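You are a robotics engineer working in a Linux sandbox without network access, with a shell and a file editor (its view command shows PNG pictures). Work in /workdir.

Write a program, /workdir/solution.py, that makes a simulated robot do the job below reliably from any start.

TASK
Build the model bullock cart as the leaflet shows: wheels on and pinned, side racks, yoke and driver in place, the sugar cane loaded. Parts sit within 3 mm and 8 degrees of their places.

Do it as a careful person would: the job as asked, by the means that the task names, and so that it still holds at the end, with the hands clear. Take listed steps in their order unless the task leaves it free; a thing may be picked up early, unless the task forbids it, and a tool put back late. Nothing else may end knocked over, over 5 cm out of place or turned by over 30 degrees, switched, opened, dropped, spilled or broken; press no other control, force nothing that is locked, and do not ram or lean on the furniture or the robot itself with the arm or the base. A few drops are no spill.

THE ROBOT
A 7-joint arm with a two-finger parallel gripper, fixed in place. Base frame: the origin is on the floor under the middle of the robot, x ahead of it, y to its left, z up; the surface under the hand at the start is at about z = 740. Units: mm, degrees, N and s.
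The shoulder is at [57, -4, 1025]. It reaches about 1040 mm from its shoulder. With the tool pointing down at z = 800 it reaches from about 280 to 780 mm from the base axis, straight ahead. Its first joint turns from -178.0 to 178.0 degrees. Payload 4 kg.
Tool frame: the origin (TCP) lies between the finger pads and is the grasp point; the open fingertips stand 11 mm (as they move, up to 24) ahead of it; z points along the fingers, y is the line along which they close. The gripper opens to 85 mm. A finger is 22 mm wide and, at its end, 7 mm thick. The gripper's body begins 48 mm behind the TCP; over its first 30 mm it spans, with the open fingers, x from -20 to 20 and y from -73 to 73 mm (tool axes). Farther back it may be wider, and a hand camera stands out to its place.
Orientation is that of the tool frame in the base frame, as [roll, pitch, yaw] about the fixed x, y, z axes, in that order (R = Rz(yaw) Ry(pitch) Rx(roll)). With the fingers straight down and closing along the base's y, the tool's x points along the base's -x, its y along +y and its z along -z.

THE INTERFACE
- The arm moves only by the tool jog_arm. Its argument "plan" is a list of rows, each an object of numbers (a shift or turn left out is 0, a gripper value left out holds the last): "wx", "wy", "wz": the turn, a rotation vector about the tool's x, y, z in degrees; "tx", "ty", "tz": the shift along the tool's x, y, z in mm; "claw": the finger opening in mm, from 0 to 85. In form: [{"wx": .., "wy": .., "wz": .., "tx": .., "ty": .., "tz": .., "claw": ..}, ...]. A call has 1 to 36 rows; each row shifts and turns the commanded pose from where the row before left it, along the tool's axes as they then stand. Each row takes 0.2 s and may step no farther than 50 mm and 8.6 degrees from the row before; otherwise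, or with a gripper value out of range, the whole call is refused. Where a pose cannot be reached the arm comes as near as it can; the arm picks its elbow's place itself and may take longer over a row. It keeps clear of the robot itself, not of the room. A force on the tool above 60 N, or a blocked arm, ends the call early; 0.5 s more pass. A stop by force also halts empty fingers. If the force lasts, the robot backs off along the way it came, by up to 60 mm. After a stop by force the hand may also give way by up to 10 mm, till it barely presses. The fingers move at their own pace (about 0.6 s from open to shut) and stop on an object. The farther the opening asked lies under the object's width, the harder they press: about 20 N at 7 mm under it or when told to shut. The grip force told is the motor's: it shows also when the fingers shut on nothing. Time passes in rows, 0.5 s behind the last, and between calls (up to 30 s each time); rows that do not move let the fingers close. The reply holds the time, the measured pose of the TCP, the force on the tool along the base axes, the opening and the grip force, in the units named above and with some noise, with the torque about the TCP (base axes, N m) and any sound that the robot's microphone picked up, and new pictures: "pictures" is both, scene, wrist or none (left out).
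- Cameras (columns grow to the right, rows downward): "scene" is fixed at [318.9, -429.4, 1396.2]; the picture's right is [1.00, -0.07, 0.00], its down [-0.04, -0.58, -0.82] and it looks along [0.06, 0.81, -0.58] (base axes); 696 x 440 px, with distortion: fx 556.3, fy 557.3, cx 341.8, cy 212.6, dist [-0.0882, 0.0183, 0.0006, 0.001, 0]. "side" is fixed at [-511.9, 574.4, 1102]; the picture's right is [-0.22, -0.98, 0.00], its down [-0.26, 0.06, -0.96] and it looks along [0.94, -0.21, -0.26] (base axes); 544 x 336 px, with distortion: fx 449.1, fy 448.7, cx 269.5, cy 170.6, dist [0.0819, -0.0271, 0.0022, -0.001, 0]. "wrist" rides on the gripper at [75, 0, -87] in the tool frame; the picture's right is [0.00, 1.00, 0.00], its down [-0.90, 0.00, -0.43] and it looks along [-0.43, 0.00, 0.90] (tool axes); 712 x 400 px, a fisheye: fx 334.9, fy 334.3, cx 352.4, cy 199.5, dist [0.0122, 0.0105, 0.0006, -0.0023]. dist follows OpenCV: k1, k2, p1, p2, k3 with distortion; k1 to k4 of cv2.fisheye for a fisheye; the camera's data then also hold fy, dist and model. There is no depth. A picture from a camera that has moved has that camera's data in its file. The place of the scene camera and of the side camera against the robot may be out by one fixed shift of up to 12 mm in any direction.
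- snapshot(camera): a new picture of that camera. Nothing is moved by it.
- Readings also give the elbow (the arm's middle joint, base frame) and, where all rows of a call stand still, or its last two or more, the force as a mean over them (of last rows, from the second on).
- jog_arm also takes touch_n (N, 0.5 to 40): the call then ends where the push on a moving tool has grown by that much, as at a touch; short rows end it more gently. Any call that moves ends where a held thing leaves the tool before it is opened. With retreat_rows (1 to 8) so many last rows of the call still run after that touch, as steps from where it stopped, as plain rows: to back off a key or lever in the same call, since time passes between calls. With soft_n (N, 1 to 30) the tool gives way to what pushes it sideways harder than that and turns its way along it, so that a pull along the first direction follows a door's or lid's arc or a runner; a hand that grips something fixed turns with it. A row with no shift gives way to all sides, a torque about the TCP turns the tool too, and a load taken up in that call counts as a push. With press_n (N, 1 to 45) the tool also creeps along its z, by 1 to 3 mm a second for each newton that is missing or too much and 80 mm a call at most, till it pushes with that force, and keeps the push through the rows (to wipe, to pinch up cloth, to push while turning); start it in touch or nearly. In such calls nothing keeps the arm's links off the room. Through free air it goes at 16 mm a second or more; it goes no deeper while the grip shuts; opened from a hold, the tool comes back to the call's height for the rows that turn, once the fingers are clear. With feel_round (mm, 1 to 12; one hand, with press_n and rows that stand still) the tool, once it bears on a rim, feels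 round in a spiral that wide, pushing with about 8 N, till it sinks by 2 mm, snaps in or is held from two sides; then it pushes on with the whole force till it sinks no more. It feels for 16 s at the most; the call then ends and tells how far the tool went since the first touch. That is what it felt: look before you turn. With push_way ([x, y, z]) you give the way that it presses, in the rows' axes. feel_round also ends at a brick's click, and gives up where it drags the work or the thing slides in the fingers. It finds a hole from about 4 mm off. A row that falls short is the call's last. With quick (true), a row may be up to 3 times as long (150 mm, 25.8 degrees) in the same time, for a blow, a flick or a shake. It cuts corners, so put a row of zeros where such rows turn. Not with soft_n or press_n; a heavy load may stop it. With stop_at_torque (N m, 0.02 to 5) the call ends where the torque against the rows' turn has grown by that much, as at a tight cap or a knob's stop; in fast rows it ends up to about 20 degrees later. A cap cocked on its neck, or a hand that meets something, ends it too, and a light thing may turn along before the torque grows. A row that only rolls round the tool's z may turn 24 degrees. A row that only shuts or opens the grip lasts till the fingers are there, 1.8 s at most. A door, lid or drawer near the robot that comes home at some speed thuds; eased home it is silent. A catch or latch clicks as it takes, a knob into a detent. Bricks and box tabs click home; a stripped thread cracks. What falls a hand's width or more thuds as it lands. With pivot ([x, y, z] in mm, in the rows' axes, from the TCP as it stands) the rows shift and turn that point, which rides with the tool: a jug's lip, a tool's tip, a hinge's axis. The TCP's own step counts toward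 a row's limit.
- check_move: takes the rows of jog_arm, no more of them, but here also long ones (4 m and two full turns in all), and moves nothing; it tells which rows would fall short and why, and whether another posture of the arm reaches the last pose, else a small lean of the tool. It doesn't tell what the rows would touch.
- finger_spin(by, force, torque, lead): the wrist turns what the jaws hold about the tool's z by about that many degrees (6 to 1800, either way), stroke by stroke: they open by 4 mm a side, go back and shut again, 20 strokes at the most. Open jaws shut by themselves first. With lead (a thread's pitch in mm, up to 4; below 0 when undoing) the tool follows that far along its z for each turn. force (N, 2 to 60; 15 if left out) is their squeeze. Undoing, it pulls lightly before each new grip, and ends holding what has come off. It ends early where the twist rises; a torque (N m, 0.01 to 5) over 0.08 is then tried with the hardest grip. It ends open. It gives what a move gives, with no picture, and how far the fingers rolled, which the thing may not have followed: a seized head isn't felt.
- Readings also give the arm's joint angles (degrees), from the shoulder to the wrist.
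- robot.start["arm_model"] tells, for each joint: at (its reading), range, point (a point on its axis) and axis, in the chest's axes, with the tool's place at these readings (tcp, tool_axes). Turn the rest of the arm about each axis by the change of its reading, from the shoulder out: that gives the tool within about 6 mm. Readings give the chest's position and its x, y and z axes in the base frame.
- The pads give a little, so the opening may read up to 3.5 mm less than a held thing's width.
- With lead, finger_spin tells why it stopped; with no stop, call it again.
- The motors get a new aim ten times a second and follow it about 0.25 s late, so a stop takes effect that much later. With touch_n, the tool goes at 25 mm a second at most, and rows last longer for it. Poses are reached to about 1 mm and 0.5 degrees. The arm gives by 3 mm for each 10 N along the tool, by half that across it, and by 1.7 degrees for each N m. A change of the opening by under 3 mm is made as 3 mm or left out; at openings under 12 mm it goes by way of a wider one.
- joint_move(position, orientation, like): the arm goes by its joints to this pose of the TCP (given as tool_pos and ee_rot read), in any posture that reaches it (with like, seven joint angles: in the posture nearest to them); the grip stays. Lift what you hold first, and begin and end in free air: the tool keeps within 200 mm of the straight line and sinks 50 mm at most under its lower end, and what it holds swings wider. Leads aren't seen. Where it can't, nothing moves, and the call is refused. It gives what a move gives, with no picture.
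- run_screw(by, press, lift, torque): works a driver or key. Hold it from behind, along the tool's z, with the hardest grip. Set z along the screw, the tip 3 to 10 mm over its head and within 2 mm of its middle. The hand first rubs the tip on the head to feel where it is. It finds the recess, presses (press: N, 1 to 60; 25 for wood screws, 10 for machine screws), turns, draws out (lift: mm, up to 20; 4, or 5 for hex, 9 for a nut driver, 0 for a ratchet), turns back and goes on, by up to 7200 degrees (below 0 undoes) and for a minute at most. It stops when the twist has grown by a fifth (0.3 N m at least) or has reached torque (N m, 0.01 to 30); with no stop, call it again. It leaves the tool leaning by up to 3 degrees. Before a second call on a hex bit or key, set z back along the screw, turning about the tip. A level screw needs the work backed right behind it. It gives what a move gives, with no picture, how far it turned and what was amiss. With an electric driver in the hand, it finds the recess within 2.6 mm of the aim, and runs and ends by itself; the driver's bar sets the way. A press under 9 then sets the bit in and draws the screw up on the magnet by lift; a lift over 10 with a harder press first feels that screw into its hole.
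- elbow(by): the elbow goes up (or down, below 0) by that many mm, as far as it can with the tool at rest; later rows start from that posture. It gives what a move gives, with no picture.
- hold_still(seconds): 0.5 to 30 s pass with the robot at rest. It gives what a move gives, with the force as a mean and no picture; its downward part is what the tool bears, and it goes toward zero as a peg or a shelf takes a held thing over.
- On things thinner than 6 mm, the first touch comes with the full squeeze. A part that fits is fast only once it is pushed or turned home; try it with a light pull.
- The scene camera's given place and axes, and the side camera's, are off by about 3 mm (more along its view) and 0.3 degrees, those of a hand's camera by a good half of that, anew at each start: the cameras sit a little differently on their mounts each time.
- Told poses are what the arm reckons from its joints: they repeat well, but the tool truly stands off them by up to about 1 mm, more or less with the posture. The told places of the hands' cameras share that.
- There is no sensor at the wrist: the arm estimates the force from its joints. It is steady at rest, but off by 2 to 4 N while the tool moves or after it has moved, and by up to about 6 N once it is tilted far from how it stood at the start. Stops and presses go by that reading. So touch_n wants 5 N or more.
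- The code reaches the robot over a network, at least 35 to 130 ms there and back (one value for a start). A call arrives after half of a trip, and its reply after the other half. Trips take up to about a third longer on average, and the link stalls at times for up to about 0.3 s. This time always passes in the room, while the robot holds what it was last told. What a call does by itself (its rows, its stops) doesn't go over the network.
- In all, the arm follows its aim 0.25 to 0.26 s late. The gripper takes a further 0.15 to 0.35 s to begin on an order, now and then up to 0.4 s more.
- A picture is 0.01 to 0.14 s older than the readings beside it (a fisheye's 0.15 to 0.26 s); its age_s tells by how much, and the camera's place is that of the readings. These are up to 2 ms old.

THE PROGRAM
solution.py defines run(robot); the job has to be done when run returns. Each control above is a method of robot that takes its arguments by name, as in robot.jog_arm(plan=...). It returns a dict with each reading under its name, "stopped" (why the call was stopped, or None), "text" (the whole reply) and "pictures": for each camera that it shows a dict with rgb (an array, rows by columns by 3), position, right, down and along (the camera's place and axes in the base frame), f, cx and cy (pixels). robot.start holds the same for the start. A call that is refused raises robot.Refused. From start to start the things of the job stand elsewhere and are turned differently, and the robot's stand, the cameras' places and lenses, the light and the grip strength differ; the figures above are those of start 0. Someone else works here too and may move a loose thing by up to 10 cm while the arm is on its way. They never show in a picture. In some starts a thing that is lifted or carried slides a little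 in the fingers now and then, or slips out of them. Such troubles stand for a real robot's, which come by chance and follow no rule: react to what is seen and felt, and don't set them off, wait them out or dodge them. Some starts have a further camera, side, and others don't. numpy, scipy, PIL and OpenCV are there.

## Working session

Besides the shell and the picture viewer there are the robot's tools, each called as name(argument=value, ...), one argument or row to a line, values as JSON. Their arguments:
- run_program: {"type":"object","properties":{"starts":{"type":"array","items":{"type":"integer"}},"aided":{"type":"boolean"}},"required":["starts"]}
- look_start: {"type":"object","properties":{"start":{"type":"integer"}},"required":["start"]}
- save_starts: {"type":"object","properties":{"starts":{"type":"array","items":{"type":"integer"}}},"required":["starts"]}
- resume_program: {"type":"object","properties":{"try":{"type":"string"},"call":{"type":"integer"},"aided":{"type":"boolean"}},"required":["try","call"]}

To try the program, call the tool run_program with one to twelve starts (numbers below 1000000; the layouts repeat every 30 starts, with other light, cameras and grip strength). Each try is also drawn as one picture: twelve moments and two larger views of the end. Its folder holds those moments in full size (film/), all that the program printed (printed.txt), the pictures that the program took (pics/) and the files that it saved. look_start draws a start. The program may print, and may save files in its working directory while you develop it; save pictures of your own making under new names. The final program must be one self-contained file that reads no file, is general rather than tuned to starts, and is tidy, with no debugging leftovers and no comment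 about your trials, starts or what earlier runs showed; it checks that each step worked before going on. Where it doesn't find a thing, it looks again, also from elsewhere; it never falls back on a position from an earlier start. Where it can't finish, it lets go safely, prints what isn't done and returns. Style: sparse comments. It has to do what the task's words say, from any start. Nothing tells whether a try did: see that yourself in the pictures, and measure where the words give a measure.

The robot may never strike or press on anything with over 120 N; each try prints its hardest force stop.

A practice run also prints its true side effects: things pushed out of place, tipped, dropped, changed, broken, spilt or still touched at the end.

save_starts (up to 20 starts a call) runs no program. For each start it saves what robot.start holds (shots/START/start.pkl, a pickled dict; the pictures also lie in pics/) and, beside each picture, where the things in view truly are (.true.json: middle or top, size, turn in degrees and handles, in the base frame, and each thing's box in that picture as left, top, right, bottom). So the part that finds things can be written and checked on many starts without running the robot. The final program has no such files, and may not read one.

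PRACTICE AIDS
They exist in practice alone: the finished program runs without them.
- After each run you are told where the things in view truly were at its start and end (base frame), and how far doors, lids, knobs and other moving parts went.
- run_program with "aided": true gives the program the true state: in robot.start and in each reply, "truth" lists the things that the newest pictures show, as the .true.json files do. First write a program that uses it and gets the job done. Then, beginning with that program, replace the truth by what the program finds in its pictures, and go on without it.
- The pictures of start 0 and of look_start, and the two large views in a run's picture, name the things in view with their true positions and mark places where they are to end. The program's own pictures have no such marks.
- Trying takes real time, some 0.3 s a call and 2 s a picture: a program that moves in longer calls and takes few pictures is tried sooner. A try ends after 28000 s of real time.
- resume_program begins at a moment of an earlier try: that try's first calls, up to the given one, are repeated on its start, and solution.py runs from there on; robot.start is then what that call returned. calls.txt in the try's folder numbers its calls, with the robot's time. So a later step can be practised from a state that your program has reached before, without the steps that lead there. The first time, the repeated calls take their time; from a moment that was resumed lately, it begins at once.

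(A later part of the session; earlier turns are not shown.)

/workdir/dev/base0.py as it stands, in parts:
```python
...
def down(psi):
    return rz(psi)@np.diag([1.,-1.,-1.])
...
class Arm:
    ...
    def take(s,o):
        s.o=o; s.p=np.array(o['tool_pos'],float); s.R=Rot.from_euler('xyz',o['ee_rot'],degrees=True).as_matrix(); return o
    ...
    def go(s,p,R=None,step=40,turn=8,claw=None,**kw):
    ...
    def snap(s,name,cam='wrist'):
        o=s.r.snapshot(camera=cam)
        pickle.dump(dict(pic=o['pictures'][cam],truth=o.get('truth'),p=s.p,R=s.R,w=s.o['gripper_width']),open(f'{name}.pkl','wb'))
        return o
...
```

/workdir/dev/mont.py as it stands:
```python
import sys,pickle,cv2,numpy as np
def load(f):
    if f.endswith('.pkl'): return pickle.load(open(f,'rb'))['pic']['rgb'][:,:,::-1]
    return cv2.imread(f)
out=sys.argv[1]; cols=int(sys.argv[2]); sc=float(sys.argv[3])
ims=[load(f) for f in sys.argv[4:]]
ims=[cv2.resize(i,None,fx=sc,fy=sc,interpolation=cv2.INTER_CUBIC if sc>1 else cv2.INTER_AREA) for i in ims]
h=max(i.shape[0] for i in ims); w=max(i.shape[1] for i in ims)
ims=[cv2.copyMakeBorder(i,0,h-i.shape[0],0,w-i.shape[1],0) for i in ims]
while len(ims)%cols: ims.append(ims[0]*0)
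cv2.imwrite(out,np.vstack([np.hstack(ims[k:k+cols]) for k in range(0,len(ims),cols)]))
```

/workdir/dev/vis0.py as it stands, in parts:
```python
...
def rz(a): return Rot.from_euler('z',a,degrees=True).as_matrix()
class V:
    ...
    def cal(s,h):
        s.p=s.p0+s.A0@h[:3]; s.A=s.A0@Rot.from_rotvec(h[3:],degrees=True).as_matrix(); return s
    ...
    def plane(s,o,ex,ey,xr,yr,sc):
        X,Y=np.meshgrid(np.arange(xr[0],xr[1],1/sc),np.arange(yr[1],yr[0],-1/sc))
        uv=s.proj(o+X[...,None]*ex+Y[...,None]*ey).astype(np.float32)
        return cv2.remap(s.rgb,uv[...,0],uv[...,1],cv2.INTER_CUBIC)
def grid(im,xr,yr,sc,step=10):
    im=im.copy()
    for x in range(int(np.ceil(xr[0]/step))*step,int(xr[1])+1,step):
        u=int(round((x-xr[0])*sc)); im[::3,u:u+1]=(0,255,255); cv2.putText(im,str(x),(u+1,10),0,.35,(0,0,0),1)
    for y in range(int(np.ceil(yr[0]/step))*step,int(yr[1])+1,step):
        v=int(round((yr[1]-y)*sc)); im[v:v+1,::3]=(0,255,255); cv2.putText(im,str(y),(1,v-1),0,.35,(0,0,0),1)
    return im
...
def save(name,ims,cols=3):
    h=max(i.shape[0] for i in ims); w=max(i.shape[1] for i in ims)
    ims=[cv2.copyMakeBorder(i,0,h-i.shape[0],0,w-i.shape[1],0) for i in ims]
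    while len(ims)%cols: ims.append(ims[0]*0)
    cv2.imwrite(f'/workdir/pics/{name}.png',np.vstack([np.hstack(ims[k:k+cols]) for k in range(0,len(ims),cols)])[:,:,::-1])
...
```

View /workdir/pics/a.png

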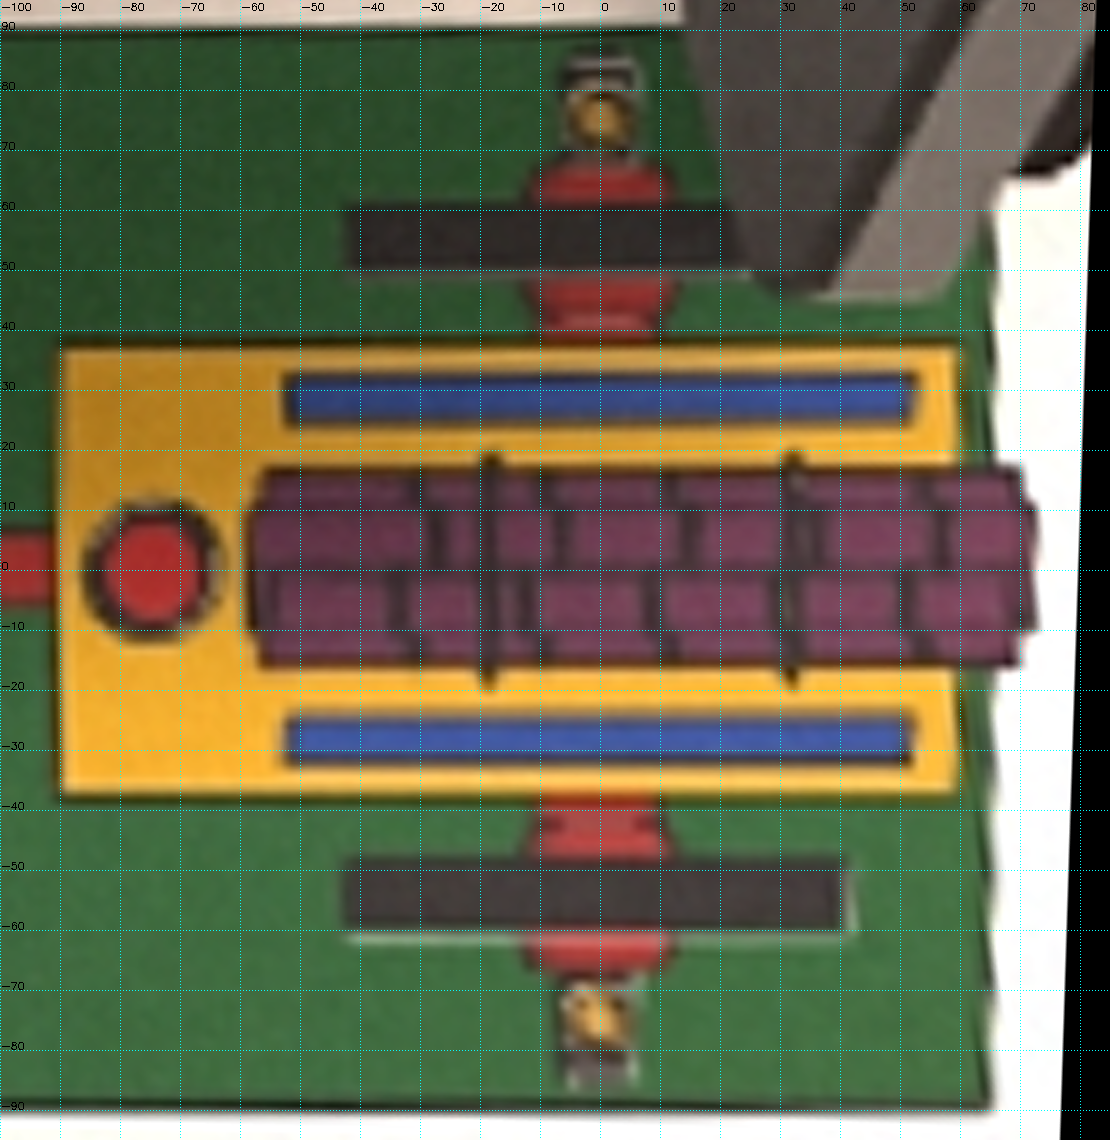

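```bash
cd /workdir; cat > dev/m6.py <<'E'
import sys; sys.path.insert(0,'/workdir/dev')
from vis0 import *
D='/workdir/runs/004_start0/'
x=np.load('/workdir/dev/x1.npy'); he=x[:6]; O=x[6:9]; Q=rz(x[9]); ex,ey,ez=Q.T
L=lambda n: V(D+n+'.pkl').cal(he)
ims=[]
def G(v,o,a,b,xr,yr,sc=8,st=5): ims.append(grid(v.plane(np.array(o,float),a,b,xr,yr,sc),xr,yr,sc,st))
q=rz(-45); W=np.array([230,577,788.])
G(L('wheel0'),W,q[:,1],q[:,0],(-30,30),(-20,20),10)
G(L('wheel1'),W+12*q[:,0],q[:,1],ez,(-30,30),(-20,20),10)
G(L('wheel1'),W+6*q[:,0],q[:,1],ez,(-10,50),(-10,45),10)
q=rz(-38); Y=np.array([511,127,781.])
G(L('part10'),Y,q[:,0],q[:,1],(-25,65),(-15,15),7)
R=np.array([556,264,760.])
G(L('part01'),R+4*q[:,0],q[:,1],ez,(-60,20),(-5,45),8)
G(L('part22'),np.array([666,170,780.])+62*q[:,1],q[:,0],ez,(-30,30),(-20,20),10)
save('a',ims,2)
E
python3 dev/m6.py
```

```text
(no output)
```

View /workdir/pics/a.png

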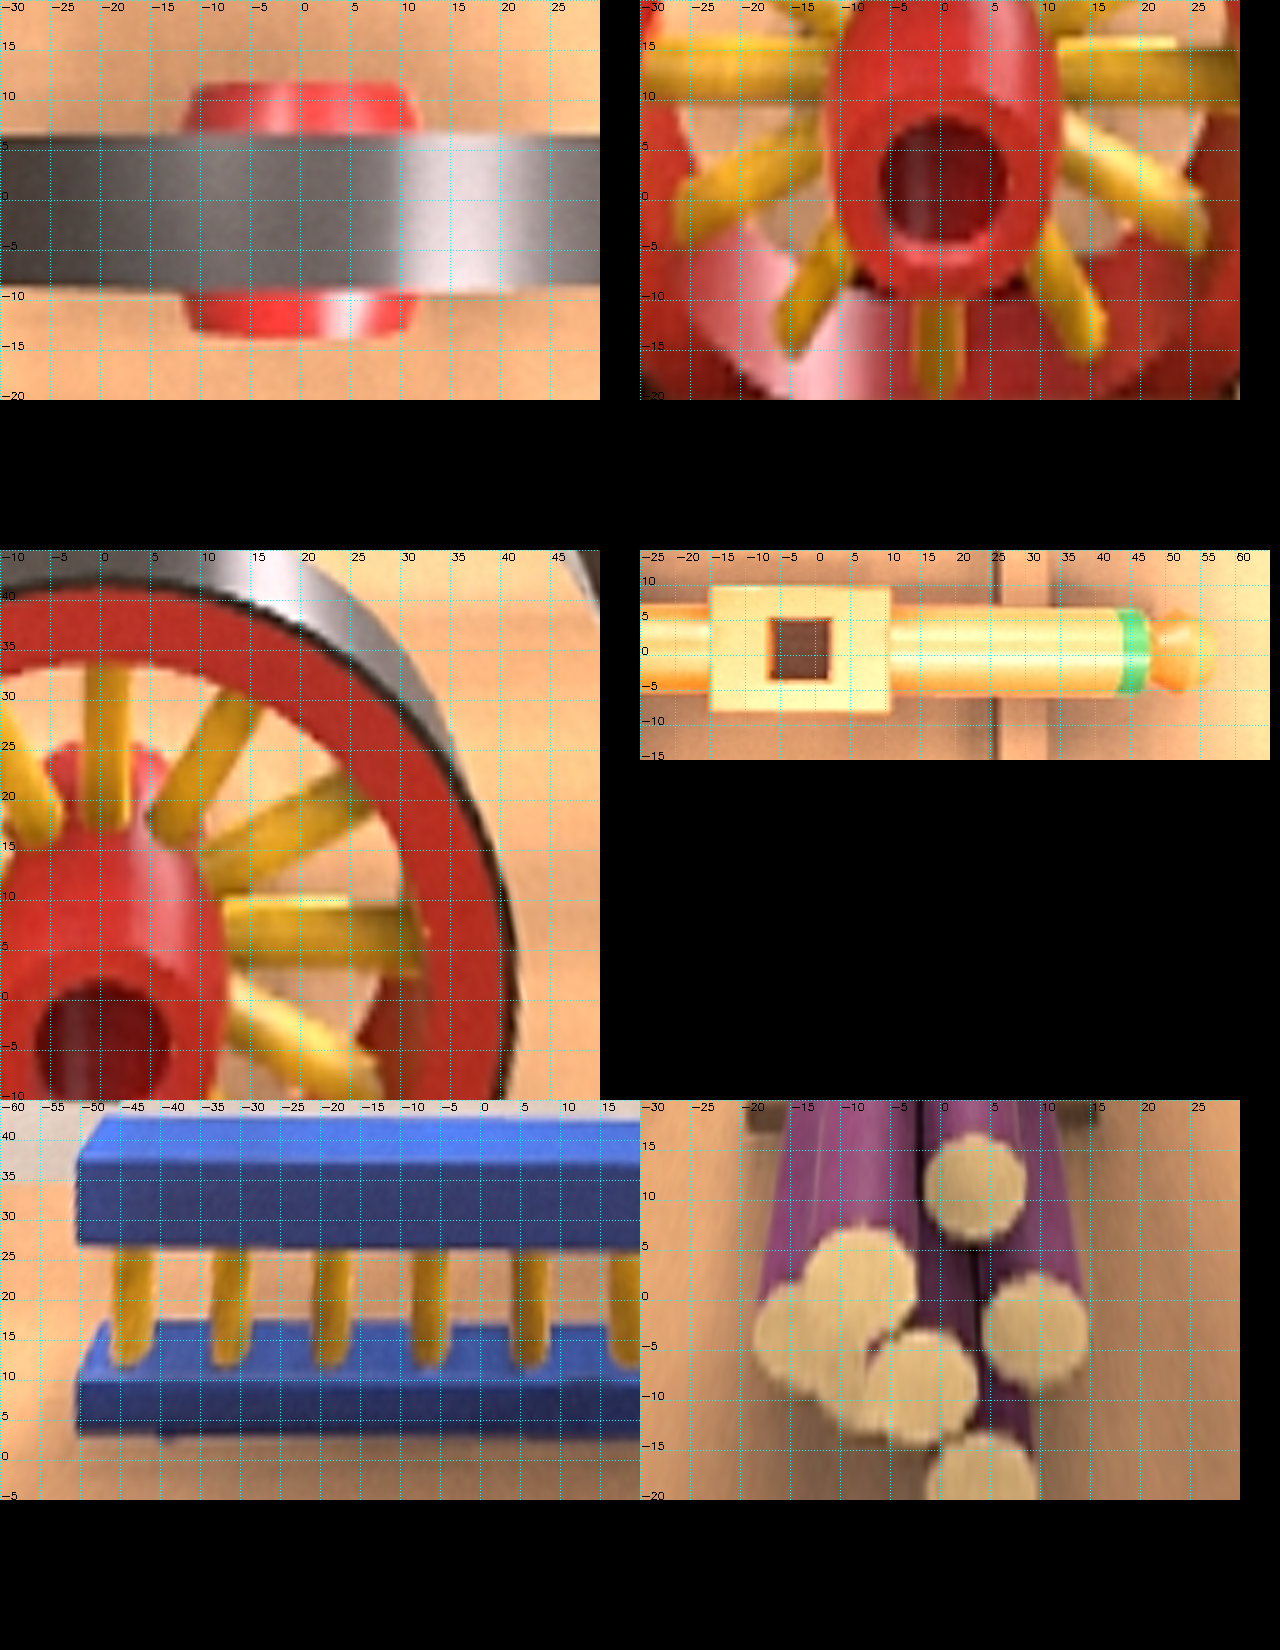

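```bash
cd /workdir; cat dev/base0.py > solution.py; cat >> solution.py <<'E'
import time
def run(robot):
    a=Arm(robot); y=-48.14
    O=np.array([424.0,420.7,740]); Q=rz(y)
    W=lambda *v: O+Q@np.array(v,float)
    a.go(W(0,-100,300),down(y+180)); a.go(W(0,-100,300),down(y+90))
    R=down(y+90)
    a.go(W(0,0,150),R)
    def jog(tag,plan,**kw):
        o=a.take(robot.jog_arm(plan=plan,**kw)); print(tag,np.round(Q.T@(a.p-O),1),np.round(Rot.from_matrix(R.T@a.R).as_rotvec(degrees=True),1),o['contact_force'],o['wrist_torque'],o['gripper_width'],o['gripper_force'],o['stopped'],o['time_s']); return o
    for k in range(2): jog('zero',[{}]if 0 else [dict(tx=0)])
    for k in range(6): jog('tx.3',[dict(tx=.3)])
    for k in range(6): jog('tx-.3',[dict(tx=-.3)])
    for k in range(4): jog('ty.5',[dict(ty=.5)])
    for k in range(2): jog('ty-1',[dict(ty=-1)])
    for k in range(3): jog('tx10',[dict(tx=10)])
    for k in range(3): jog('tx-10',[dict(tx=-10)])
    o=a.take(robot.hold_still(seconds=2)); print(o['text'])
    for w in (60,40,24,12,0):
        a.go(W(0,0,112),R,claw=w); jog('w',[dict(claw=w)]*4); a.snap(f'fing{w}')
        o=jog('touch',[dict(tz=2)]*10,touch_n=6)
        jog('zero',[dict(tx=0)]*3)
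    print(o['text'])
    a.go(W(0,0,106),R)
    o=jog('press',[dict(tz=0)]*8,press_n=8); print(o['text'])
    jog('zero',[dict(tx=0)]*3)
    jog('slide',[dict(tx=2)]*5,press_n=15)
    jog('zero',[dict(tx=0)]*3)
    a.go(W(0,0,150),R)
    a.go(W(110,-60,150),R); a.go(W(110,-60,30),R)
    for n in (6,15): jog('side',[dict(ty=-1)]*30 if (a.R[:,1]@Q[:,0])>0 else [dict(ty=1)]*30,touch_n=n) if 0 else None
    a.go(W(110,-60,28),R)
    s=-1 if (a.R[:,1]@Q[:,0])>0 else 1
    jog('side',[dict(ty=s*1.)]*22,touch_n=6); jog('zero',[dict(tx=0)]*3)
    jog('side',[dict(ty=s*1.)]*3,touch_n=10); jog('zero',[dict(tx=0)]*3)
    a.go(W(110,-60,30),R); a.go(W(110,-60,200),R,claw=85); a.snap('end')
    print(robot.check_move(plan=[dict(tx=600,wz=100)])['text'])
E
```

```text
(no output)
```

run_program(
  starts=[0],
  aided=true,
)

```text
start 0: the program ran to its end; ended at 87 s after 72 calls; force stops 0; side effects: none; picture: runs/005_start0/film.png
truly, at the start (base frame, mm): model cart with bullocks middle [358.0, 360.0, 786.0], turned -48.0 degrees; cart wheel middle [24.0, 479.0, 782.0], turned 14.0 degrees; brass linch pin middle [71.0, 559.0, 760.0], turned -45.0 degrees; cart wheel middle [230.0, 577.0, 788.0], turned -45.0 degrees; brass linch pin middle [426.0, 596.0, 754.0], turned -54.0 degrees; side rack middle [556.0, 264.0, 773.0], turned -38.0 degrees; side rack middle [603.0, 227.0, 773.0], turned -38.0 degrees; yoke middle [511.0, 127.0, 774.0], turned -38.0 degrees; driver doll middle [427.0, 92.0, 770.0], turned 80.0 degrees; sugar cane bundle middle [666.0, 170.0, 780.0], turned -38.0 degrees; load board middle [585.0, 165.0, 754.0], turned -38.0 degrees
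truly, at the end (base frame, mm): model cart with bullocks middle [265.0, 382.0, 786.0], turned -48.0 degrees; cart wheel middle [24.0, 479.0, 782.0], turned 14.0 degrees; brass linch pin middle [71.0, 559.0, 760.0], turned -45.0 degrees; cart wheel middle [230.0, 577.0, 788.0], turned -45.0 degrees; brass linch pin middle [426.0, 596.0, 754.0], turned -54.0 degrees; side rack middle [556.0, 264.0, 773.0], turned -38.0 degrees; side rack middle [603.0, 227.0, 773.0], turned -38.0 degrees; yoke middle [511.0, 127.0, 774.0], turned -38.0 degrees; driver doll middle [427.0, 92.0, 770.0], turned 80.0 degrees; sugar cane bundle middle [666.0, 170.0, 780.0], turned -38.0 degrees; load board middle [585.0, 165.0, 754.0], turned -38.0 degrees; bullock cart leaflet middle [594.0, 614.0, 873.0], turned -48.0 degrees
-22.4]
elbow: [313.0, 173.8, 1312.9]
joints allow a turn about the tool's z of: [210.0, -220.0]
chest position: [0.2, -0.2, 1024.8]
chest axes: [[1.0, 0.0, 0.0], [0.0, 1.0, 0.0], [0.0, 0.0, 1.0]]
stopped in row 8: the force on the tool changed by as much as was asked; the commanded pose now lies on the row's line, as far along as the tool got
go [424.  420.7 846. ] err [1.  0.1 0. ] 0.5 F [1.4, -0.2, -1.1] w 0.0 j [ 36  47 -25  78  21  60 -23]
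press [  0.5   0.8 102. ] [-0.3 -0.1  0.3] [-0.6, -3.7, 8.5] [0.24, 0.18, 0.15] 0.0 10.4 None 66.9
time_s: 66.9
tool_pos: [424.9, 420.9, 842.0]
ee_rot: [179.7, 0.1, 41.6]
contact_force: [-0.6, -3.7, 8.5]
mean force: [-0.42, -3.19, 6.91]
wrist_torque: [0.24, 0.18, 0.15]
gripper_width: 0.0
gripper_force: 10.4
joint angles: [36.1, 47.4, -24.5, 78.0, 21.1, 59.2, -22.9]
elbow: [312.8, 177.1, 1310.9]
joints allow a turn about the tool's z of: [210.0, -220.0]
chest position: [-0.0, -0.4, 1024.8]
chest axes: [[1.0, 0.0, 0.0002], [0.0, 1.0, 0.0002], [-0.0002, -0.0002, 1.0]]
zero [  0.5   0.8 102. ] [-0.3 -0.1  0.3] [-0.7, -3.6, 8.5] [0.23, 0.17, 0.14] 0.0 10.3 None 68.2
slide [ -0.5   8.3 101.8] [-0.3 -0.2  0.3] [-5.2, -8.2, 15.4] [0.15, 0.18, 0.01] 0.0 9.9 None 69.8
zero [ -0.5   8.3 101.8] [-0.3 -0.2  0.3] [-5.3, -8.2, 15.6] [0.14, 0.17, 0.02] 0.0 9.7 None 71.0
go [424.  420.7 890. ] err [  2.    0.1 -10.1] 0.4 F [2.3, -0.4, -2.1] w 0.0 j [ 36  45 -25  76  20  64 -21]
go [452.7 298.7 890. ] err [0.4 0.3 0.6] 0.3 F [2.2, 1.5, -0.7] w 0.0 j [ 21  37 -26  90  18  58 -10]
go [452.7 298.7 770. ] err [ 0.5  0.4 -1.2] 0.3 F [1.4, 0.3, 0.0] w 0.0 j [ 23  48 -22  96  24  42 -15]
go [452.7 298.7 768. ] err [-0.1  0.3  1.3] 0.3 F [1.7, 0.7, -0.3] w 0.0 j [ 24  47 -22  96  25  41 -16]
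side [ 87.9 -59.8  29.1] [-0.2  0.2  0.2] [1.9, -1.0, -0.3] [0.38, -0.02, 0.06] 0.0 14.1 None 80.8
zero [ 88.1 -59.9  29. ] [-0.2  0.2  0.2] [1.8, -1.1, -0.3] [0.4, -0.03, 0.05] 0.0 14.6 None 82.0
side [ 84.7 -59.7  29. ] [-0.2  0.2  0.2] [1.5, -1.1, 0.0] [0.37, 0.01, 0.04] 0.0 14.2 None 83.2
zero [ 84.9 -59.6  29. ] [-0.2  0.2  0.2] [1.6, -1.2, 0.0] [0.39, 0.01, 0.04] 0.0 14.4 None 84.4
go [452.7 298.7 770. ] err [-0.2 -0.7  0.4] 0.3 F [0.1, -0.2, -0.2] w 0.0 j [ 23  47 -22  96  24  42 -15]
go [452.7 298.7 940. ] err [-1.   0.5  0.1] 0.2 F [2.7, -0.4, -0.6] w 85.3 j [ 20  33 -28  86  16  65  -9]
would fall short: row 1 (row 1: joint 4 at its end (1 is at the shoulder); short by 391.0 mm and 65.0 degrees; no clear posture reaches the last pose from here)
```

```bash
cd /workdir; cat runs/005_start0/printed.txt | cut -c1-260
```

```text
go [ 349.5  354.  1040. ] err [-0.3 -0.1  0. ] 0.2 F [1.3, -0.9, -1.6] w 85.3 j [ 19  29 -52  80  23  81  61]
go [ 349.5  354.  1040. ] err [ 0.1 -0.2  0.1] 0.2 F [2.1, -0.3, -1.6] w 85.3 j [ 31  24 -30  81  12  78 -19]
go [424.  420.7 890. ] err [0.7 0.3 0.3] 0.3 F [2.8, 0.3, -0.3] w 85.3 j [ 36  44 -26  75  19  65 -21]
zero [3.000e-01 1.000e-01 1.503e+02] [-0.2  0.  -0.2] [2.9, 0.2, -0.3] [0.12, 0.44, -0.12] 85.3 0.2 None 7.7
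zero [3.000e-01 1.000e-01 1.503e+02] [-0.2  0.  -0.2] [3.0, 0.1, -0.3] [0.14, 0.46, -0.12] 85.3 0.1 None 8.5
tx.3 [3.000e-01 1.000e-01 1.503e+02] [-0.2  0.  -0.2] [3.0, 0.1, -0.4] [0.14, 0.45, -0.12] 85.3 0.1 None 9.3
tx.3 [3.000e-01 1.000e-01 1.503e+02] [-0.2  0.  -0.2] [3.0, 0.1, -0.3] [0.13, 0.45, -0.12] 85.3 0.1 None 10.2
tx.3 [ -0.4   0.8 150.3] [-0.2  0.  -0.2] [3.1, 0.0, -0.5] [0.18, 0.45, -0.16] 85.3 0.2 None 11.0
tx.3 [ -0.3   0.8 150.2] [-0.2  0.  -0.2] [3.1, -0.1, -0.5] [0.2, 0.44, -0.17] 85.3 0.1 None 11.8
tx.3 [  0.6   1.2 150.6] [-0.2  0.  -0.2] [3.4, 0.5, -1.0] [0.06, 0.5, -0.17] 85.3 0.1 None 12.7
tx.3 [  0.5   1.2 150.3] [-0.2  0.  -0.2] [3.4, 0.4, -0.9] [0.07, 0.5, -0.17] 85.3 0.1 None 13.5
tx-.3 [  0.6   1.2 150.4] [-0.2  0.  -0.2] [3.3, 0.5, -1.0] [0.05, 0.5, -0.18] 85.3 0.0 None 14.3
tx-.3 [  0.5   1.3 150.4] [-0.2  0.  -0.2] [3.3, 0.4, -0.9] [0.06, 0.48, -0.17] 85.3 0.0 None 15.1
tx-.3 [-1.000e-01  8.000e-01  1.504e+02] [-0.2  0.  -0.2] [3.9, 0.4, -1.1] [0.09, 0.62, -0.21] 85.3 0.1 None 16.0
tx-.3 [ -0.    0.8 150.5] [-0.2  0.  -0.2] [3.9, 0.4, -1.3] [0.1, 0.61, -0.21] 85.3 0.1 None 16.8
tx-.3 [  0.6   0.2 150.5] [-0.2  0.1 -0.2] [3.9, 0.4, -1.2] [0.1, 0.66, -0.17] 85.3 0.0 None 17.6
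tx-.3 [1.000e-01 1.000e-01 1.502e+02] [-0.2  0.  -0.2] [3.8, 0.6, -1.2] [0.09, 0.64, -0.13] 85.3 0.0 None 18.4
ty.5 [  0.9  -0.3 150. ] [-0.2  0.1 -0.2] [3.4, 0.8, -1.5] [0.01, 0.62, -0.11] 85.3 0.0 None 19.3
ty.5 [  0.8  -0.3 150. ] [-0.2  0.  -0.2] [3.5, 0.8, -1.4] [0.01, 0.63, -0.11] 85.3 0.0 None 20.1
ty.5 [1.400e+00 1.000e-01 1.502e+02] [-0.2  0.  -0.2] [2.8, 0.4, -2.1] [0.04, 0.52, -0.11] 85.3 0.0 None 20.9
ty.5 [  2.4  -0.6 150. ] [-0.2  0.1 -0.2] [3.2, 1.0, -2.5] [-0.07, 0.6, -0.11] 85.3 0.0 None 21.8
ty-1 [1.600e+00 1.000e-01 1.501e+02] [-0.2  0.  -0.2] [3.0, 0.1, -2.2] [0.12, 0.5, -0.12] 85.3 0.1 None 22.6
ty-1 [ -0.3  -0.2 150. ] [-0.2  0.1 -0.2] [3.7, -0.4, -1.6] [0.25, 0.49, -0.08] 85.3 0.0 None 23.4
tx10 [ -0.4   9.1 149.4] [-0.2  0.  -0.2] [1.7, -1.1, -0.7] [0.27, 0.15, 0.01] 85.3 0.0 None 24.2
tx10 [  0.2  19.4 149.7] [-0.2 -0.   0.3] [1.3, -0.5, -0.6] [0.03, 0.13, 0.06] 85.3 0.0 None 25.3
tx10 [  0.2  29.3 150.1] [-0.2 -0.   0.3] [0.9, -1.1, -0.9] [0.15, -0.05, -0.13] 85.3 0.0 None 26.1
tx-10 [  0.3  19.7 150.5] [-0.2  0.1  0.3] [2.2, -0.3, 0.0] [0.28, 0.45, -0.14] 85.3 0.1 None 26.9
tx-10 [  0.4   9.6 150. ] [-0.2  0.1  0.3] [1.4, 0.0, -0.2] [0.26, 0.38, -0.07] 85.3 0.0 None 27.8
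tx-10 [ 1.000e-01 -3.000e-01  1.499e+02] [-0.2  0.1  0.3] [2.7, -1.2, -0.6] [0.42, 0.5, -0.06] 85.3 0.0 None 28.6
time_s: 31.2
tool_pos: [423.9, 420.4, 889.9]
ee_rot: [179.8, 0.0, 41.6]
contact_force: [2.8, -1.0, -0.6]
mean force: [2.73, -1.06, -0.61]
wrist_torque: [0.4, 0.51, -0.06]
gripper_width: 85.3
gripper_force: 0.1
joint angles: [35.8, 43.8, -25.1, 75.4, 19.1, 65.0, -21.2]
elbow: [298.0, 164.2, 1330.9]
chest position: [0.2, -0.2, 1024.8]
chest axes: [[1.0, 0.0, 0.0], [0.0, 1.0, 0.0], [0.0, 0.0, 1.0]]
go [424.  420.7 852. ] err [-0.3  0.1  0.5] 0.3 F [2.0, -0.7, -0.5] w 59.9 j [ 35  47 -26  78  22  60 -23]
w [-2.000e-01 -1.000e-01  1.126e+02] [-0.2  0.  -0.2] [2.0, -0.7, -0.4] [0.28, 0.33, 0.09] 59.9 0.1 None 33.9
touch [ 0.1  0.  96.9] [-0.2  0.  -0.2] [1.3, -0.1, 1.1] [0.09, 0.34, 0.19] 60.5 0.5 stopped in row 10: the force on the tool changed by as much as was asked; the commanded pose now lies on the row's line, as far along as the tool got 36.9
zero [-0.1  0.2 96.9] [-0.2  0.  -0.3] [1.4, 0.2, 0.6] [0.08, 0.34, 0.18] 60.5 0.1 None 38.2
go [424.  420.7 852. ] err [-0.2 -0.1 -0.2] 0.3 F [0.9, -0.3, -0.6] w 40.5 j [ 35  46 -26  78  21  60 -23]
w [-1.000e-01 -4.000e-01  1.116e+02] [0.2 0.2 0.2] [0.9, -0.3, -0.6] [0.31, 0.16, -0.04] 40.5 0.1 None 40.9
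touch [ -0.3  -0.  100.4] [0.1 0.1 0.2] [0.7, -0.1, 1.8] [0.23, 0.18, 0.09] 40.5 0.2 stopped in row 8: the force on the tool changed by as much as was asked; the commanded pose now lies on the row's line, as far along as the tool got 43.4
zero [-3.000e-01  1.000e-01  1.004e+02] [0.2 0.2 0.2] [0.9, 0.0, 1.3] [0.24, 0.19, 0.09] 40.5 0.0 None 44.6
go [424.  420.7 852. ] err [-0.4 -0.1 -0.5] 0.4 F [2.0, -0.1, 1.2] w 24.3 j [ 36  47 -25  78  21  61 -23]
w [ -0.2  -0.4 111.6] [-0.2 -0.3  0.2] [2.0, 0.0, 1.2] [0.25, 0.25, 0.04] 24.3 0.1 None 47.4
touch [-1.000e-01 -3.000e-01  1.018e+02] [-0.1 -0.2  0.2] [2.1, 0.7, 3.2] [0.04, 0.23, 0.16] 24.3 0.0 stopped in row 8: the force on the tool changed by as much as was asked; the commanded pose now lies on the row's line, as far along as the tool got 49.7
zero [-1.000e-01 -1.000e-01  1.018e+02] [-0.1 -0.2  0.2] [2.2, 0.9, 2.9] [0.04, 0.23, 0.16] 24.3 0.1 None 50.9
go [424.  420.7 852. ] err [-0.4 -0.3  0.1] 0.3 F [2.3, -1.9, -1.3] w 12.4 j [ 35  46 -25  78  21  60 -22]
w [  0.   -0.6 112. ] [ 0.1  0.1 -0.2] [2.4, -1.9, -1.3] [0.34, 0.38, -0.02] 12.4 0.1 None 53.7
touch [  0.8  -0.  102.1] [ 0.1 -0.  -0.1] [2.5, -1.4, 1.3] [0.21, 0.46, 0.13] 12.4 0.0 stopped in row 8: the force on the tool changed by as much as was asked; the commanded pose now lies on the row's line, as far along as the tool got 56.0
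zero [  0.7   0.  102.2] [ 0.1  0.1 -0.2] [2.6, -1.5, 0.7] [0.2, 0.48, 0.14] 12.4 0.2 None 57.2
go [424.  420.7 852. ] err [-0.4 -0.1  0.1] 0.3 F [2.8, -0.9, -0.9] w 0.0 j [ 36  46 -25  78  21  60 -22]
w [ -0.2  -0.5 112. ] [ 0.1  0.1 -0.2] [2.7, -0.9, -1.0] [0.23, 0.46, -0.11] 0.0 14.2 None 60.1
touch [ -0.4  -0.6 102. ] [ 0.1 -0.  -0.2] [1.6, 0.0, 2.3] [0.12, 0.34, 0.14] 0.0 12.1 stopped in row 8: the force on the tool changed by as much as was asked; the commanded pose now lies on the row's line, as far along as the tool got 62.5
zero [ -0.3  -0.5 102. ] [ 0.1  0.1 -0.2] [1.7, 0.1, 1.8] [0.14, 0.35, 0.13] 0.0 14.4 None 63.7
time_s: 62.5
tool_pos: [423.3, 420.6, 842.0]
ee_rot: [-179.9, 0.0, 42.1]
contact_force: [1.6, 0.0, 2.3]
wrist_torque: [0.12, 0.34, 0.14]
gripper_width: 0.0
gripper_force: 12.1
joint angles: [35.6, 47.2, -24.9, 78.7, 21.1, 58.7, -22.4]
elbow: [313.0, 173.8, 1312.9]
joints allow a turn about the tool's z of: [210.0, -220.0]
chest position: [0.2, -0.2, 1024.8]
chest axes: [[1.0, 0.0, 0.0], [0.0, 1.0, 0.0], [0.0, 0.0, 1.0]]
stopped in row 8: the force on the tool changed by as much as was asked; the commanded pose now lies on the row's line, as far along as the tool got
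go [424.  420.7 846. ] err [1.  0.1 0. ] 0.5 F [1.4, -0.2, -1.1] w 0.0 j [ 36  47 -25  78  21  60 -23]
press [  0.5   0.8 102. ] [-0.3 -0.1  0.3] [-0.6, -3.7, 8.5] [0.24, 0.18, 0.15] 0.0 10.4 None 66.9
time_s: 66.9
tool_pos: [424.9, 420.9, 842.0]
ee_rot: [179.7, 0.1, 41.6]
contact_force: [-0.6, -3.7, 8.5]
mean force: [-0.42, -3.19, 6.91]
wrist_torque: [0.24, 0.18, 0.15]
gripper_width: 0.0
gripper_force: 10.4
joint angles: [36.1, 47.4, -24.5, 78.0, 21.1, 59.2, -22.9]
elbow: [312.8, 177.1, 1310.9]
joints allow a turn about the tool's z of: [210.0, -220.0]
chest position: [-0.0, -0.4, 1024.8]
chest axes: [[1.0, 0.0, 0.0002], [0.0, 1.0, 0.0002], [-0.0002, -0.0002, 1.0]]
zero [  0.5   0.8 102. ] [-0.3 -0.1  0.3] [-0.7, -3.6, 8.5] [0.23, 0.17, 0.14] 0.0 10.3 None 68.2
slide [ -0.5   8.3 101.8] [-0.3 -0.2  0.3] [-5.2, -8.2, 15.4] [0.15, 0.18, 0.01] 0.0 9.9 None 69.8
zero [ -0.5   8.3 101.8] [-0.3 -0.2  0.3] [-5.3, -8.2, 15.6] [0.14, 0.17, 0.02] 0.0 9.7 None 71.0
go [424.  420.7 890. ] err [  2.    0.1 -10.1] 0.4 F [2.3, -0.4, -2.1] w 0.0 j [ 36  45 -25  76  20  64 -21]
go [452.7 298.7 890. ] err [0.4 0.3 0.6] 0.3 F [2.2, 1.5, -0.7] w 0.0 j [ 21  37 -26  90  18  58 -10]
go [452.7 298.7 770. ] err [ 0.5  0.4 -1.2] 0.3 F [1.4, 0.3, 0.0] w 0.0 j [ 23  48 -22  96  24  42 -15]
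go [452.7 298.7 768. ] err [-0.1  0.3  1.3] 0.3 F [1.7, 0.7, -0.3] w 0.0 j [ 24  47 -22  96  25  41 -16]
side [ 87.9 -59.8  29.1] [-0.2  0.2  0.2] [1.9, -1.0, -0.3] [0.38, -0.02, 0.06] 0.0 14.1 None 80.8
zero [ 88.1 -59.9  29. ] [-0.2  0.2  0.2] [1.8, -1.1, -0.3] [0.4, -0.03, 0.05] 0.0 14.6 None 82.0
side [ 84.7 -59.7  29. ] [-0.2  0.2  0.2] [1.5, -1.1, 0.0] [0.37, 0.01, 0.04] 0.0 14.2 None 83.2
zero [ 84.9 -59.6  29. ] [-0.2  0.2  0.2] [1.6, -1.2, 0.0] [0.39, 0.01, 0.04] 0.0 14.4 None 84.4
go [452.7 298.7 770. ] err [-0.2 -0.7  0.4] 0.3 F [0.1, -0.2, -0.2] w 0.0 j [ 23  47 -22  96  24  42 -15]
go [452.7 298.7 940. ] err [-1.   0.5  0.1] 0.2 F [2.7, -0.4, -0.6] w 85.3 j [ 20  33 -28  86  16  65  -9]
would fall short: row 1 (row 1: joint 4 at its end (1 is at the shoulder); short by 391.0 mm and 65.0 degrees; no clear posture reaches the last pose from here)
```

```bash
cd /workdir/runs/005_start0; ls film; python3 - <<'E'
import pickle,glob
for n in ['fing60','fing40','fing24','fing12','fing0','end']:
    d=pickle.load(open(n+'.pkl','rb')); print(n,[t['centre'] for t in d['truth'] if 'model' in t['name']])
E
python3 ../../dev/mont.py /workdir/pics/a.png 4 0.5 film/*scene*  2>/dev/null || python3 ../../dev/mont.py /workdir/pics/a.png 4 0.5 film/*; python3 ../../dev/mont.py /workdir/pics/b.png 2 1 fing60.pkl fing24.pkl fing12.pkl fing0.pkl
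```

```text
00_0s.png
01_5s.png
02_17s.png
03_23s.png
04_34s.png
05_40s.png
06_50s.png
07_56s.png
08_68s.png
09_73s.png
10_87s.png
11_87s.png
fing60 [[358.0, 360.0, 786.0]]
fing40 [[358.0, 360.0, 786.0]]
fing24 [[358.0, 360.0, 786.0]]
fing12 [[358.0, 360.0, 786.0]]
fing0 [[358.0, 360.0, 786.0]]
end [[265.0, 382.0, 786.0]]
```

View /workdir/pics/a.png

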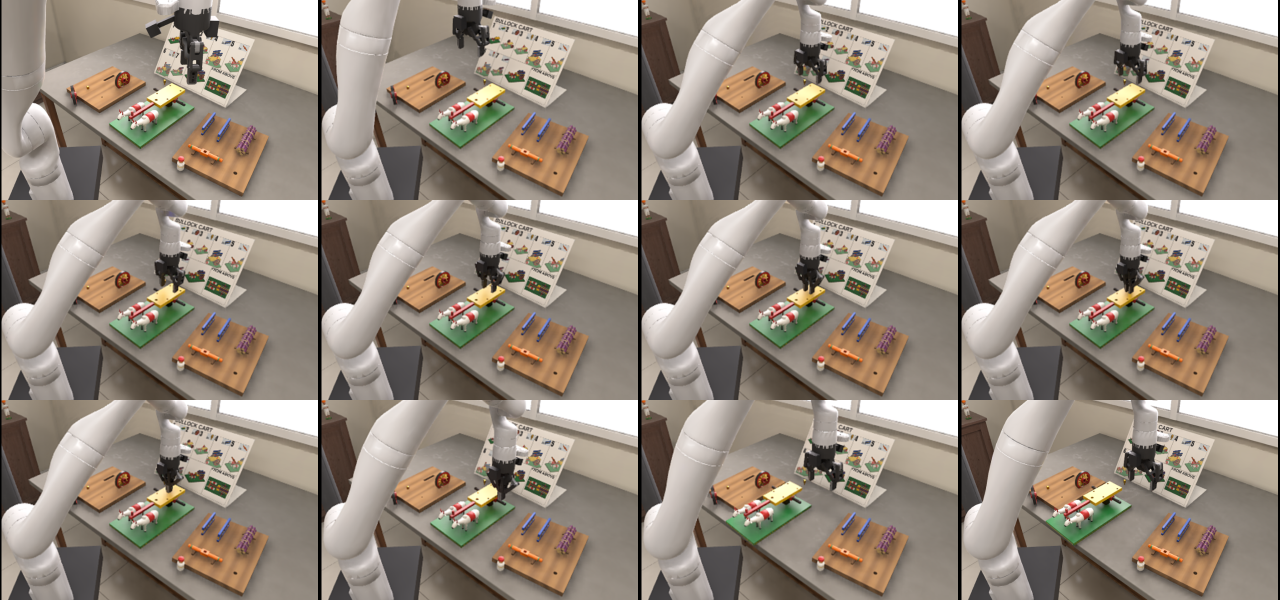

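View /workdir/pics/b.png

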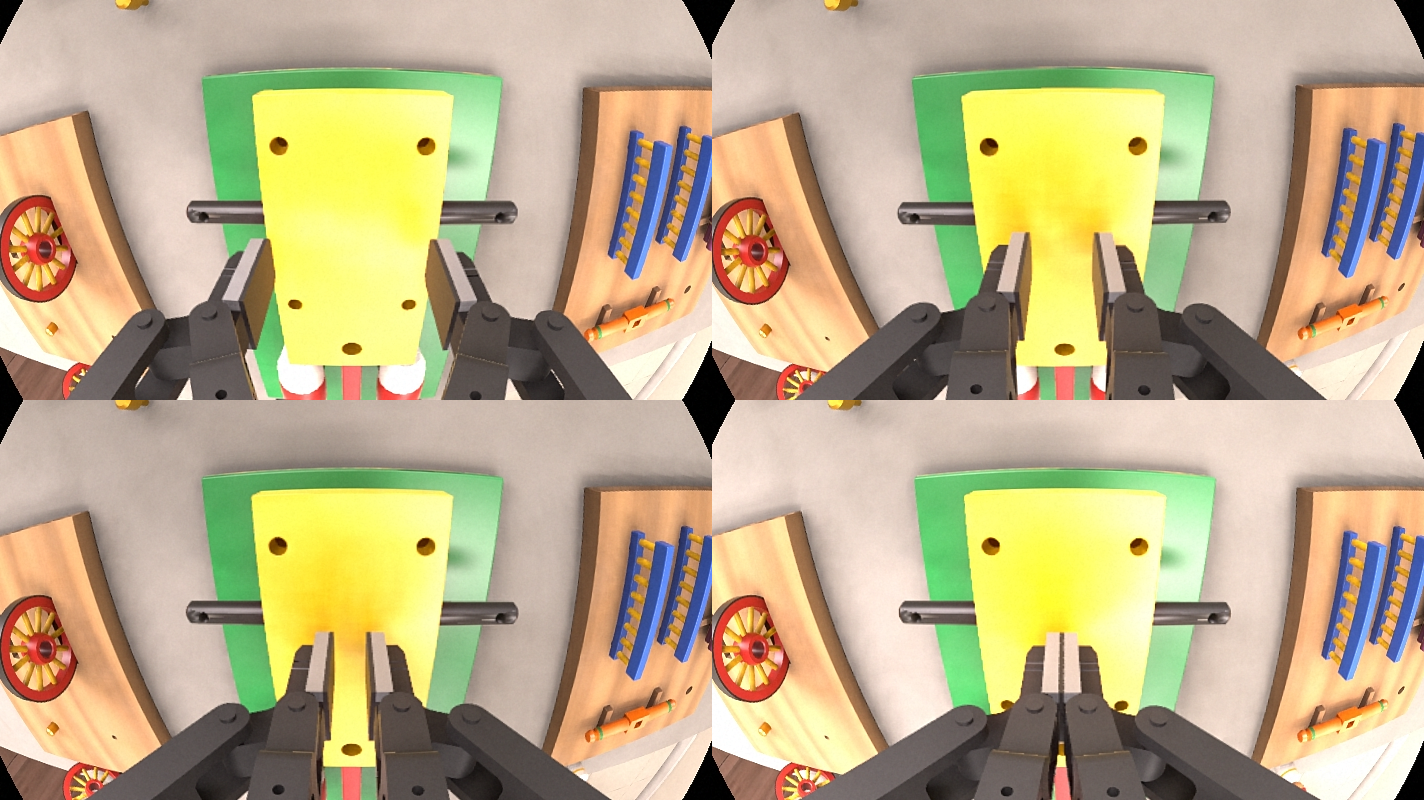

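```bash
cd /workdir; cat > dev/base1.py <<'E'
import numpy as np, pickle
from scipy.spatial.transform import Rotation as Rot
np.set_printoptions(precision=1,suppress=True,linewidth=170)
def unit(v):
    v=np.asarray(v,float); return v/np.linalg.norm(v)
def rz(a): return Rot.from_euler('z',a,degrees=True).as_matrix()
def ry(a): return Rot.from_euler('y',a,degrees=True).as_matrix()
def down(psi): return rz(psi)@np.diag([1.,-1.,-1.])
def tip(w): return np.interp(w,[0,12,24,40,60,85],[24,24.1,23.8,22.4,19,11])
Z=np.array([0,0,1.])
class Arm:
    def __init__(s,robot):
        s.r=robot; s.take(robot.start); s.cp=s.p.copy(); s.cR=s.R.copy(); s.n=0
    def take(s,o):
        s.o=o; s.p=np.array(o['tool_pos'],float); s.R=Rot.from_euler('xyz',o['ee_rot'],degrees=True).as_matrix(); return o
    def go(s,p,R=None,step=40,turn=8,claw=None,tag='',**kw):
        R=s.cR if R is None else R; p=np.array(p,float)
        w=Rot.from_matrix(s.cR.T@R).as_rotvec(degrees=True); d=p-s.cp
        n=max(1,int(np.ceil(max(np.linalg.norm(d)/step,np.linalg.norm(w)/turn))))
        rows=[];Rk=s.cR
        for k in range(n):
            t=Rk.T@d/n
            r=dict(tx=t[0],ty=t[1],tz=t[2],wx=w[0]/n,wy=w[1]/n,wz=w[2]/n)
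            if claw is not None: r['claw']=claw
            rows.append({a:float(b) for a,b in r.items()}); Rk=Rk@Rot.from_rotvec(w/n,degrees=True).as_matrix()
        f0=np.array(s.o['contact_force'])
        while rows:
            o=s.take(s.r.jog_arm(plan=rows[:36],**kw)); rows=rows[36:]
            if o['stopped']: break
        if o['stopped']:
            u=unit(d+1e-9); s.cp=s.cp+u*((s.p-s.cp)@u); s.cR=R if np.linalg.norm(w)<1 else s.R
        else: s.cp,s.cR=p,R
        if tag or o['stopped'] or np.linalg.norm(s.p-p)>2.5: print(tag,'err',s.p-p,round(Rot.from_matrix(s.R.T@R).magnitude()*57.3,1),'dF',o['contact_force']-f0,'w',o['gripper_width'],(o['stopped'] or '')[:70],o.get('sound',''))
        return o
    def exact(s,p,R=None,**kw):
        s.go(p,R,**kw)
        for k in range(3):
            if np.linalg.norm(s.p-p)<.45: break
            s.go(s.cp+(p-s.p)*.8)
    def claw(s,w):
        o=s.take(s.r.jog_arm(plan=[dict(claw=w)])); print('claw',w,o['gripper_width'],o['gripper_force'],o['contact_force'],o['stopped']); return o
    def snap(s,name,cam='wrist'):
        o=s.r.snapshot(camera=cam)
        pickle.dump(dict(pic=o['pictures'][cam],truth=o.get('truth'),p=s.p,R=s.R,w=s.o['gripper_width']),open(f'{name}.pkl','wb'))
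        return o
def things(o,name): return [t for t in o['truth'] if name in t['name']]
E
cat dev/base1.py > solution.py; cat >> solution.py <<'E'
def run(robot):
    a=Arm(robot); T0=robot.start
    st={}
    def cart(o):
        c=things(o,'model')[0]; st['y']=c['yaw']-.14; st['Q']=rz(st['y']); st['O']=np.array(c['centre'][:2]+[740.])+st['Q']@[-1,89.7,0]
    cart(T0)
    W=lambda *v: st['O']+st['Q']@np.array(v,float)
    def rel(o,name):
        print('   ',name,[(st['Q'].T@(np.array(t['centre'])-st['O']),t['yaw']-st['y'],t['tilt']) for t in things(o,name) if np.linalg.norm(np.array(t['centre'])[:2]-a.p[:2])<90],things(o,'model')[0]['centre'] if things(o,'model') else '')
    a.go(W(0,-100,300),down(st['y']+180)); a.go(W(0,-100,300),down(st['y']+90))
    def pick(nm,P,psi,wopen,wobj):
        P=np.array(P,float)-0; tcp=P+Z*tip(wobj)
        a.go([tcp[0],tcp[1],920],down(psi),claw=wopen); a.go(tcp+Z*50); a.snap(nm+'_a'); a.exact(tcp+Z*8); a.exact(tcp,step=4); a.snap(nm+'_b'); a.claw(0); a.snap(nm+'_c')
        a.go(tcp+Z*20,step=5,tag='lift'); a.go([tcp[0],tcp[1],930]); a.snap(nm+'_d')
    # wheels
    for k,(t,side) in enumerate(zip(things(T0,'wheel')[1::-1],(1,-1))):
        P=np.array(t['centre'])+[0,0,27+.4*k]
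        pick(f'wheel{k}',P,t['yaw']+90,35,12)
        R=down(st['y']+90); h=56+27+24.1
        a.go(W(side*106,0,190),R); cart(a.snap(f'wheel{k}_e')); a.exact(W(side*106,0,h)); cart(a.snap(f'wheel{k}_f')); a.exact(W(side*102,0,h))
        a.go(W(side*54.5,0,h),step=3,touch_n=8,tag='mount'); rel(a.snap(f'wheel{k}_g'),'wheel'); a.claw(25); a.go(a.cp+Z*80); o=a.snap(f'wheel{k}_h'); rel(o,'wheel'); cart(o)
    for k,(t,side) in enumerate(zip(things(T0,'pin'),(-1,1))):
        P=np.array(t['centre'])+[0,0,4.]
        pick(f'pin{k}',P,t['yaw']+(0 if k==0 else 0),30,12)
        R=down(st['y']+(0 if side>0 else 180)) if 0 else down(st['y'])
        h=62+4+24.1
        a.go(W(side*74.3,0,190),R); cart(a.snap(f'pin{k}_e')); a.go(W(side*74.3,0,h+30),step=10,touch_n=8);a.exact(W(side*74.3,0,h+18)); cart(a.snap(f'pin{k}_f'))
        a.go(W(side*74.3,0,h-2),step=2,touch_n=6,tag='ins'); rel(a.snap(f'pin{k}_g'),'pin'); a.claw(25); a.go(a.cp+Z*90); o=a.snap(f'pin{k}_h'); rel(o,'pin'); cart(o)
    for k,(t,side) in enumerate(zip(things(T0,'rack'),(-1,1))):
        P=np.array(t['centre'])+[0,0,10.]
        pick(f'rack{k}',P,t['yaw']+90,28,8)
        R=down(st['y']+90); h=78+23+24.1
        a.go(W(side*28,0,190),R); cart(a.snap(f'rack{k}_e')); a.exact(W(side*28,0,h+14)); cart(a.snap(f'rack{k}_f'))
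        a.go(W(side*28,0,h-2),step=2,touch_n=6,tag='ins'); rel(a.snap(f'rack{k}_g'),'rack'); a.claw(22); a.go(a.cp+Z*70); o=a.snap(f'rack{k}_h'); rel(o,'rack'); cart(o)
    t=things(T0,'yoke')[0]; P=np.array(t['centre'])+[0,0,-3.]
    pick('yoke',P,t['yaw'],36,18); h=75+3.5+24
    a.go(W(0,-198,190),down(st['y'])); cart(a.snap('yoke_e')); a.exact(W(0,-198,h+22)); cart(a.snap('yoke_f'))
    a.go(W(0,-198,h-3),step=2,touch_n=6,tag='ins'); rel(a.snap('yoke_g'),'yoke'); a.claw(28); a.go(a.cp+Z*80); o=a.snap('yoke_h'); rel(o,'yoke'); cart(o)
    t=things(T0,'doll')[0]; P=np.array(t['centre'])+[0,0,-4.]
    pick('doll',P,st['y']+100,42,23); h=78+16+23.8
    a.go(W(0,-74.5,190),down(st['y']+90)); cart(a.snap('doll_e')); a.exact(W(0,-74.5,h+15)); cart(a.snap('doll_f'))
    a.go(W(0,-74.5,h-3),step=2,touch_n=6,tag='ins'); rel(a.snap('doll_g'),'doll'); a.claw(34); a.go(a.cp+Z*80); o=a.snap('doll_h'); rel(o,'doll'); cart(o)
    t=things(T0,'cane')[0]; P=np.array(t['centre'])+[0,0,7.]
    pick('cane',P,t['yaw']+90,44,23); h=78+22+23.8
    a.go(W(0,7,190),down(st['y']+90)); cart(a.snap('cane_e')); a.exact(W(0,7,h+15)); cart(a.snap('cane_f'))
    a.go(W(0,7,h-3),step=2,touch_n=6,tag='ins'); rel(a.snap('cane_g'),'cane'); a.claw(a.o['gripper_width']+6); a.go(a.cp+Z*80); o=a.snap('cane_h'); rel(o,'cane'); cart(o)
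    a.go(W(0,-60,250),claw=85); o=a.snap('end')
    for t in o['truth']: print(t['name'],st['Q'].T@(np.array(t['centre'])-st['O']),t['yaw']-st['y'],t['tilt'])
E
```

```text
(no output)
```

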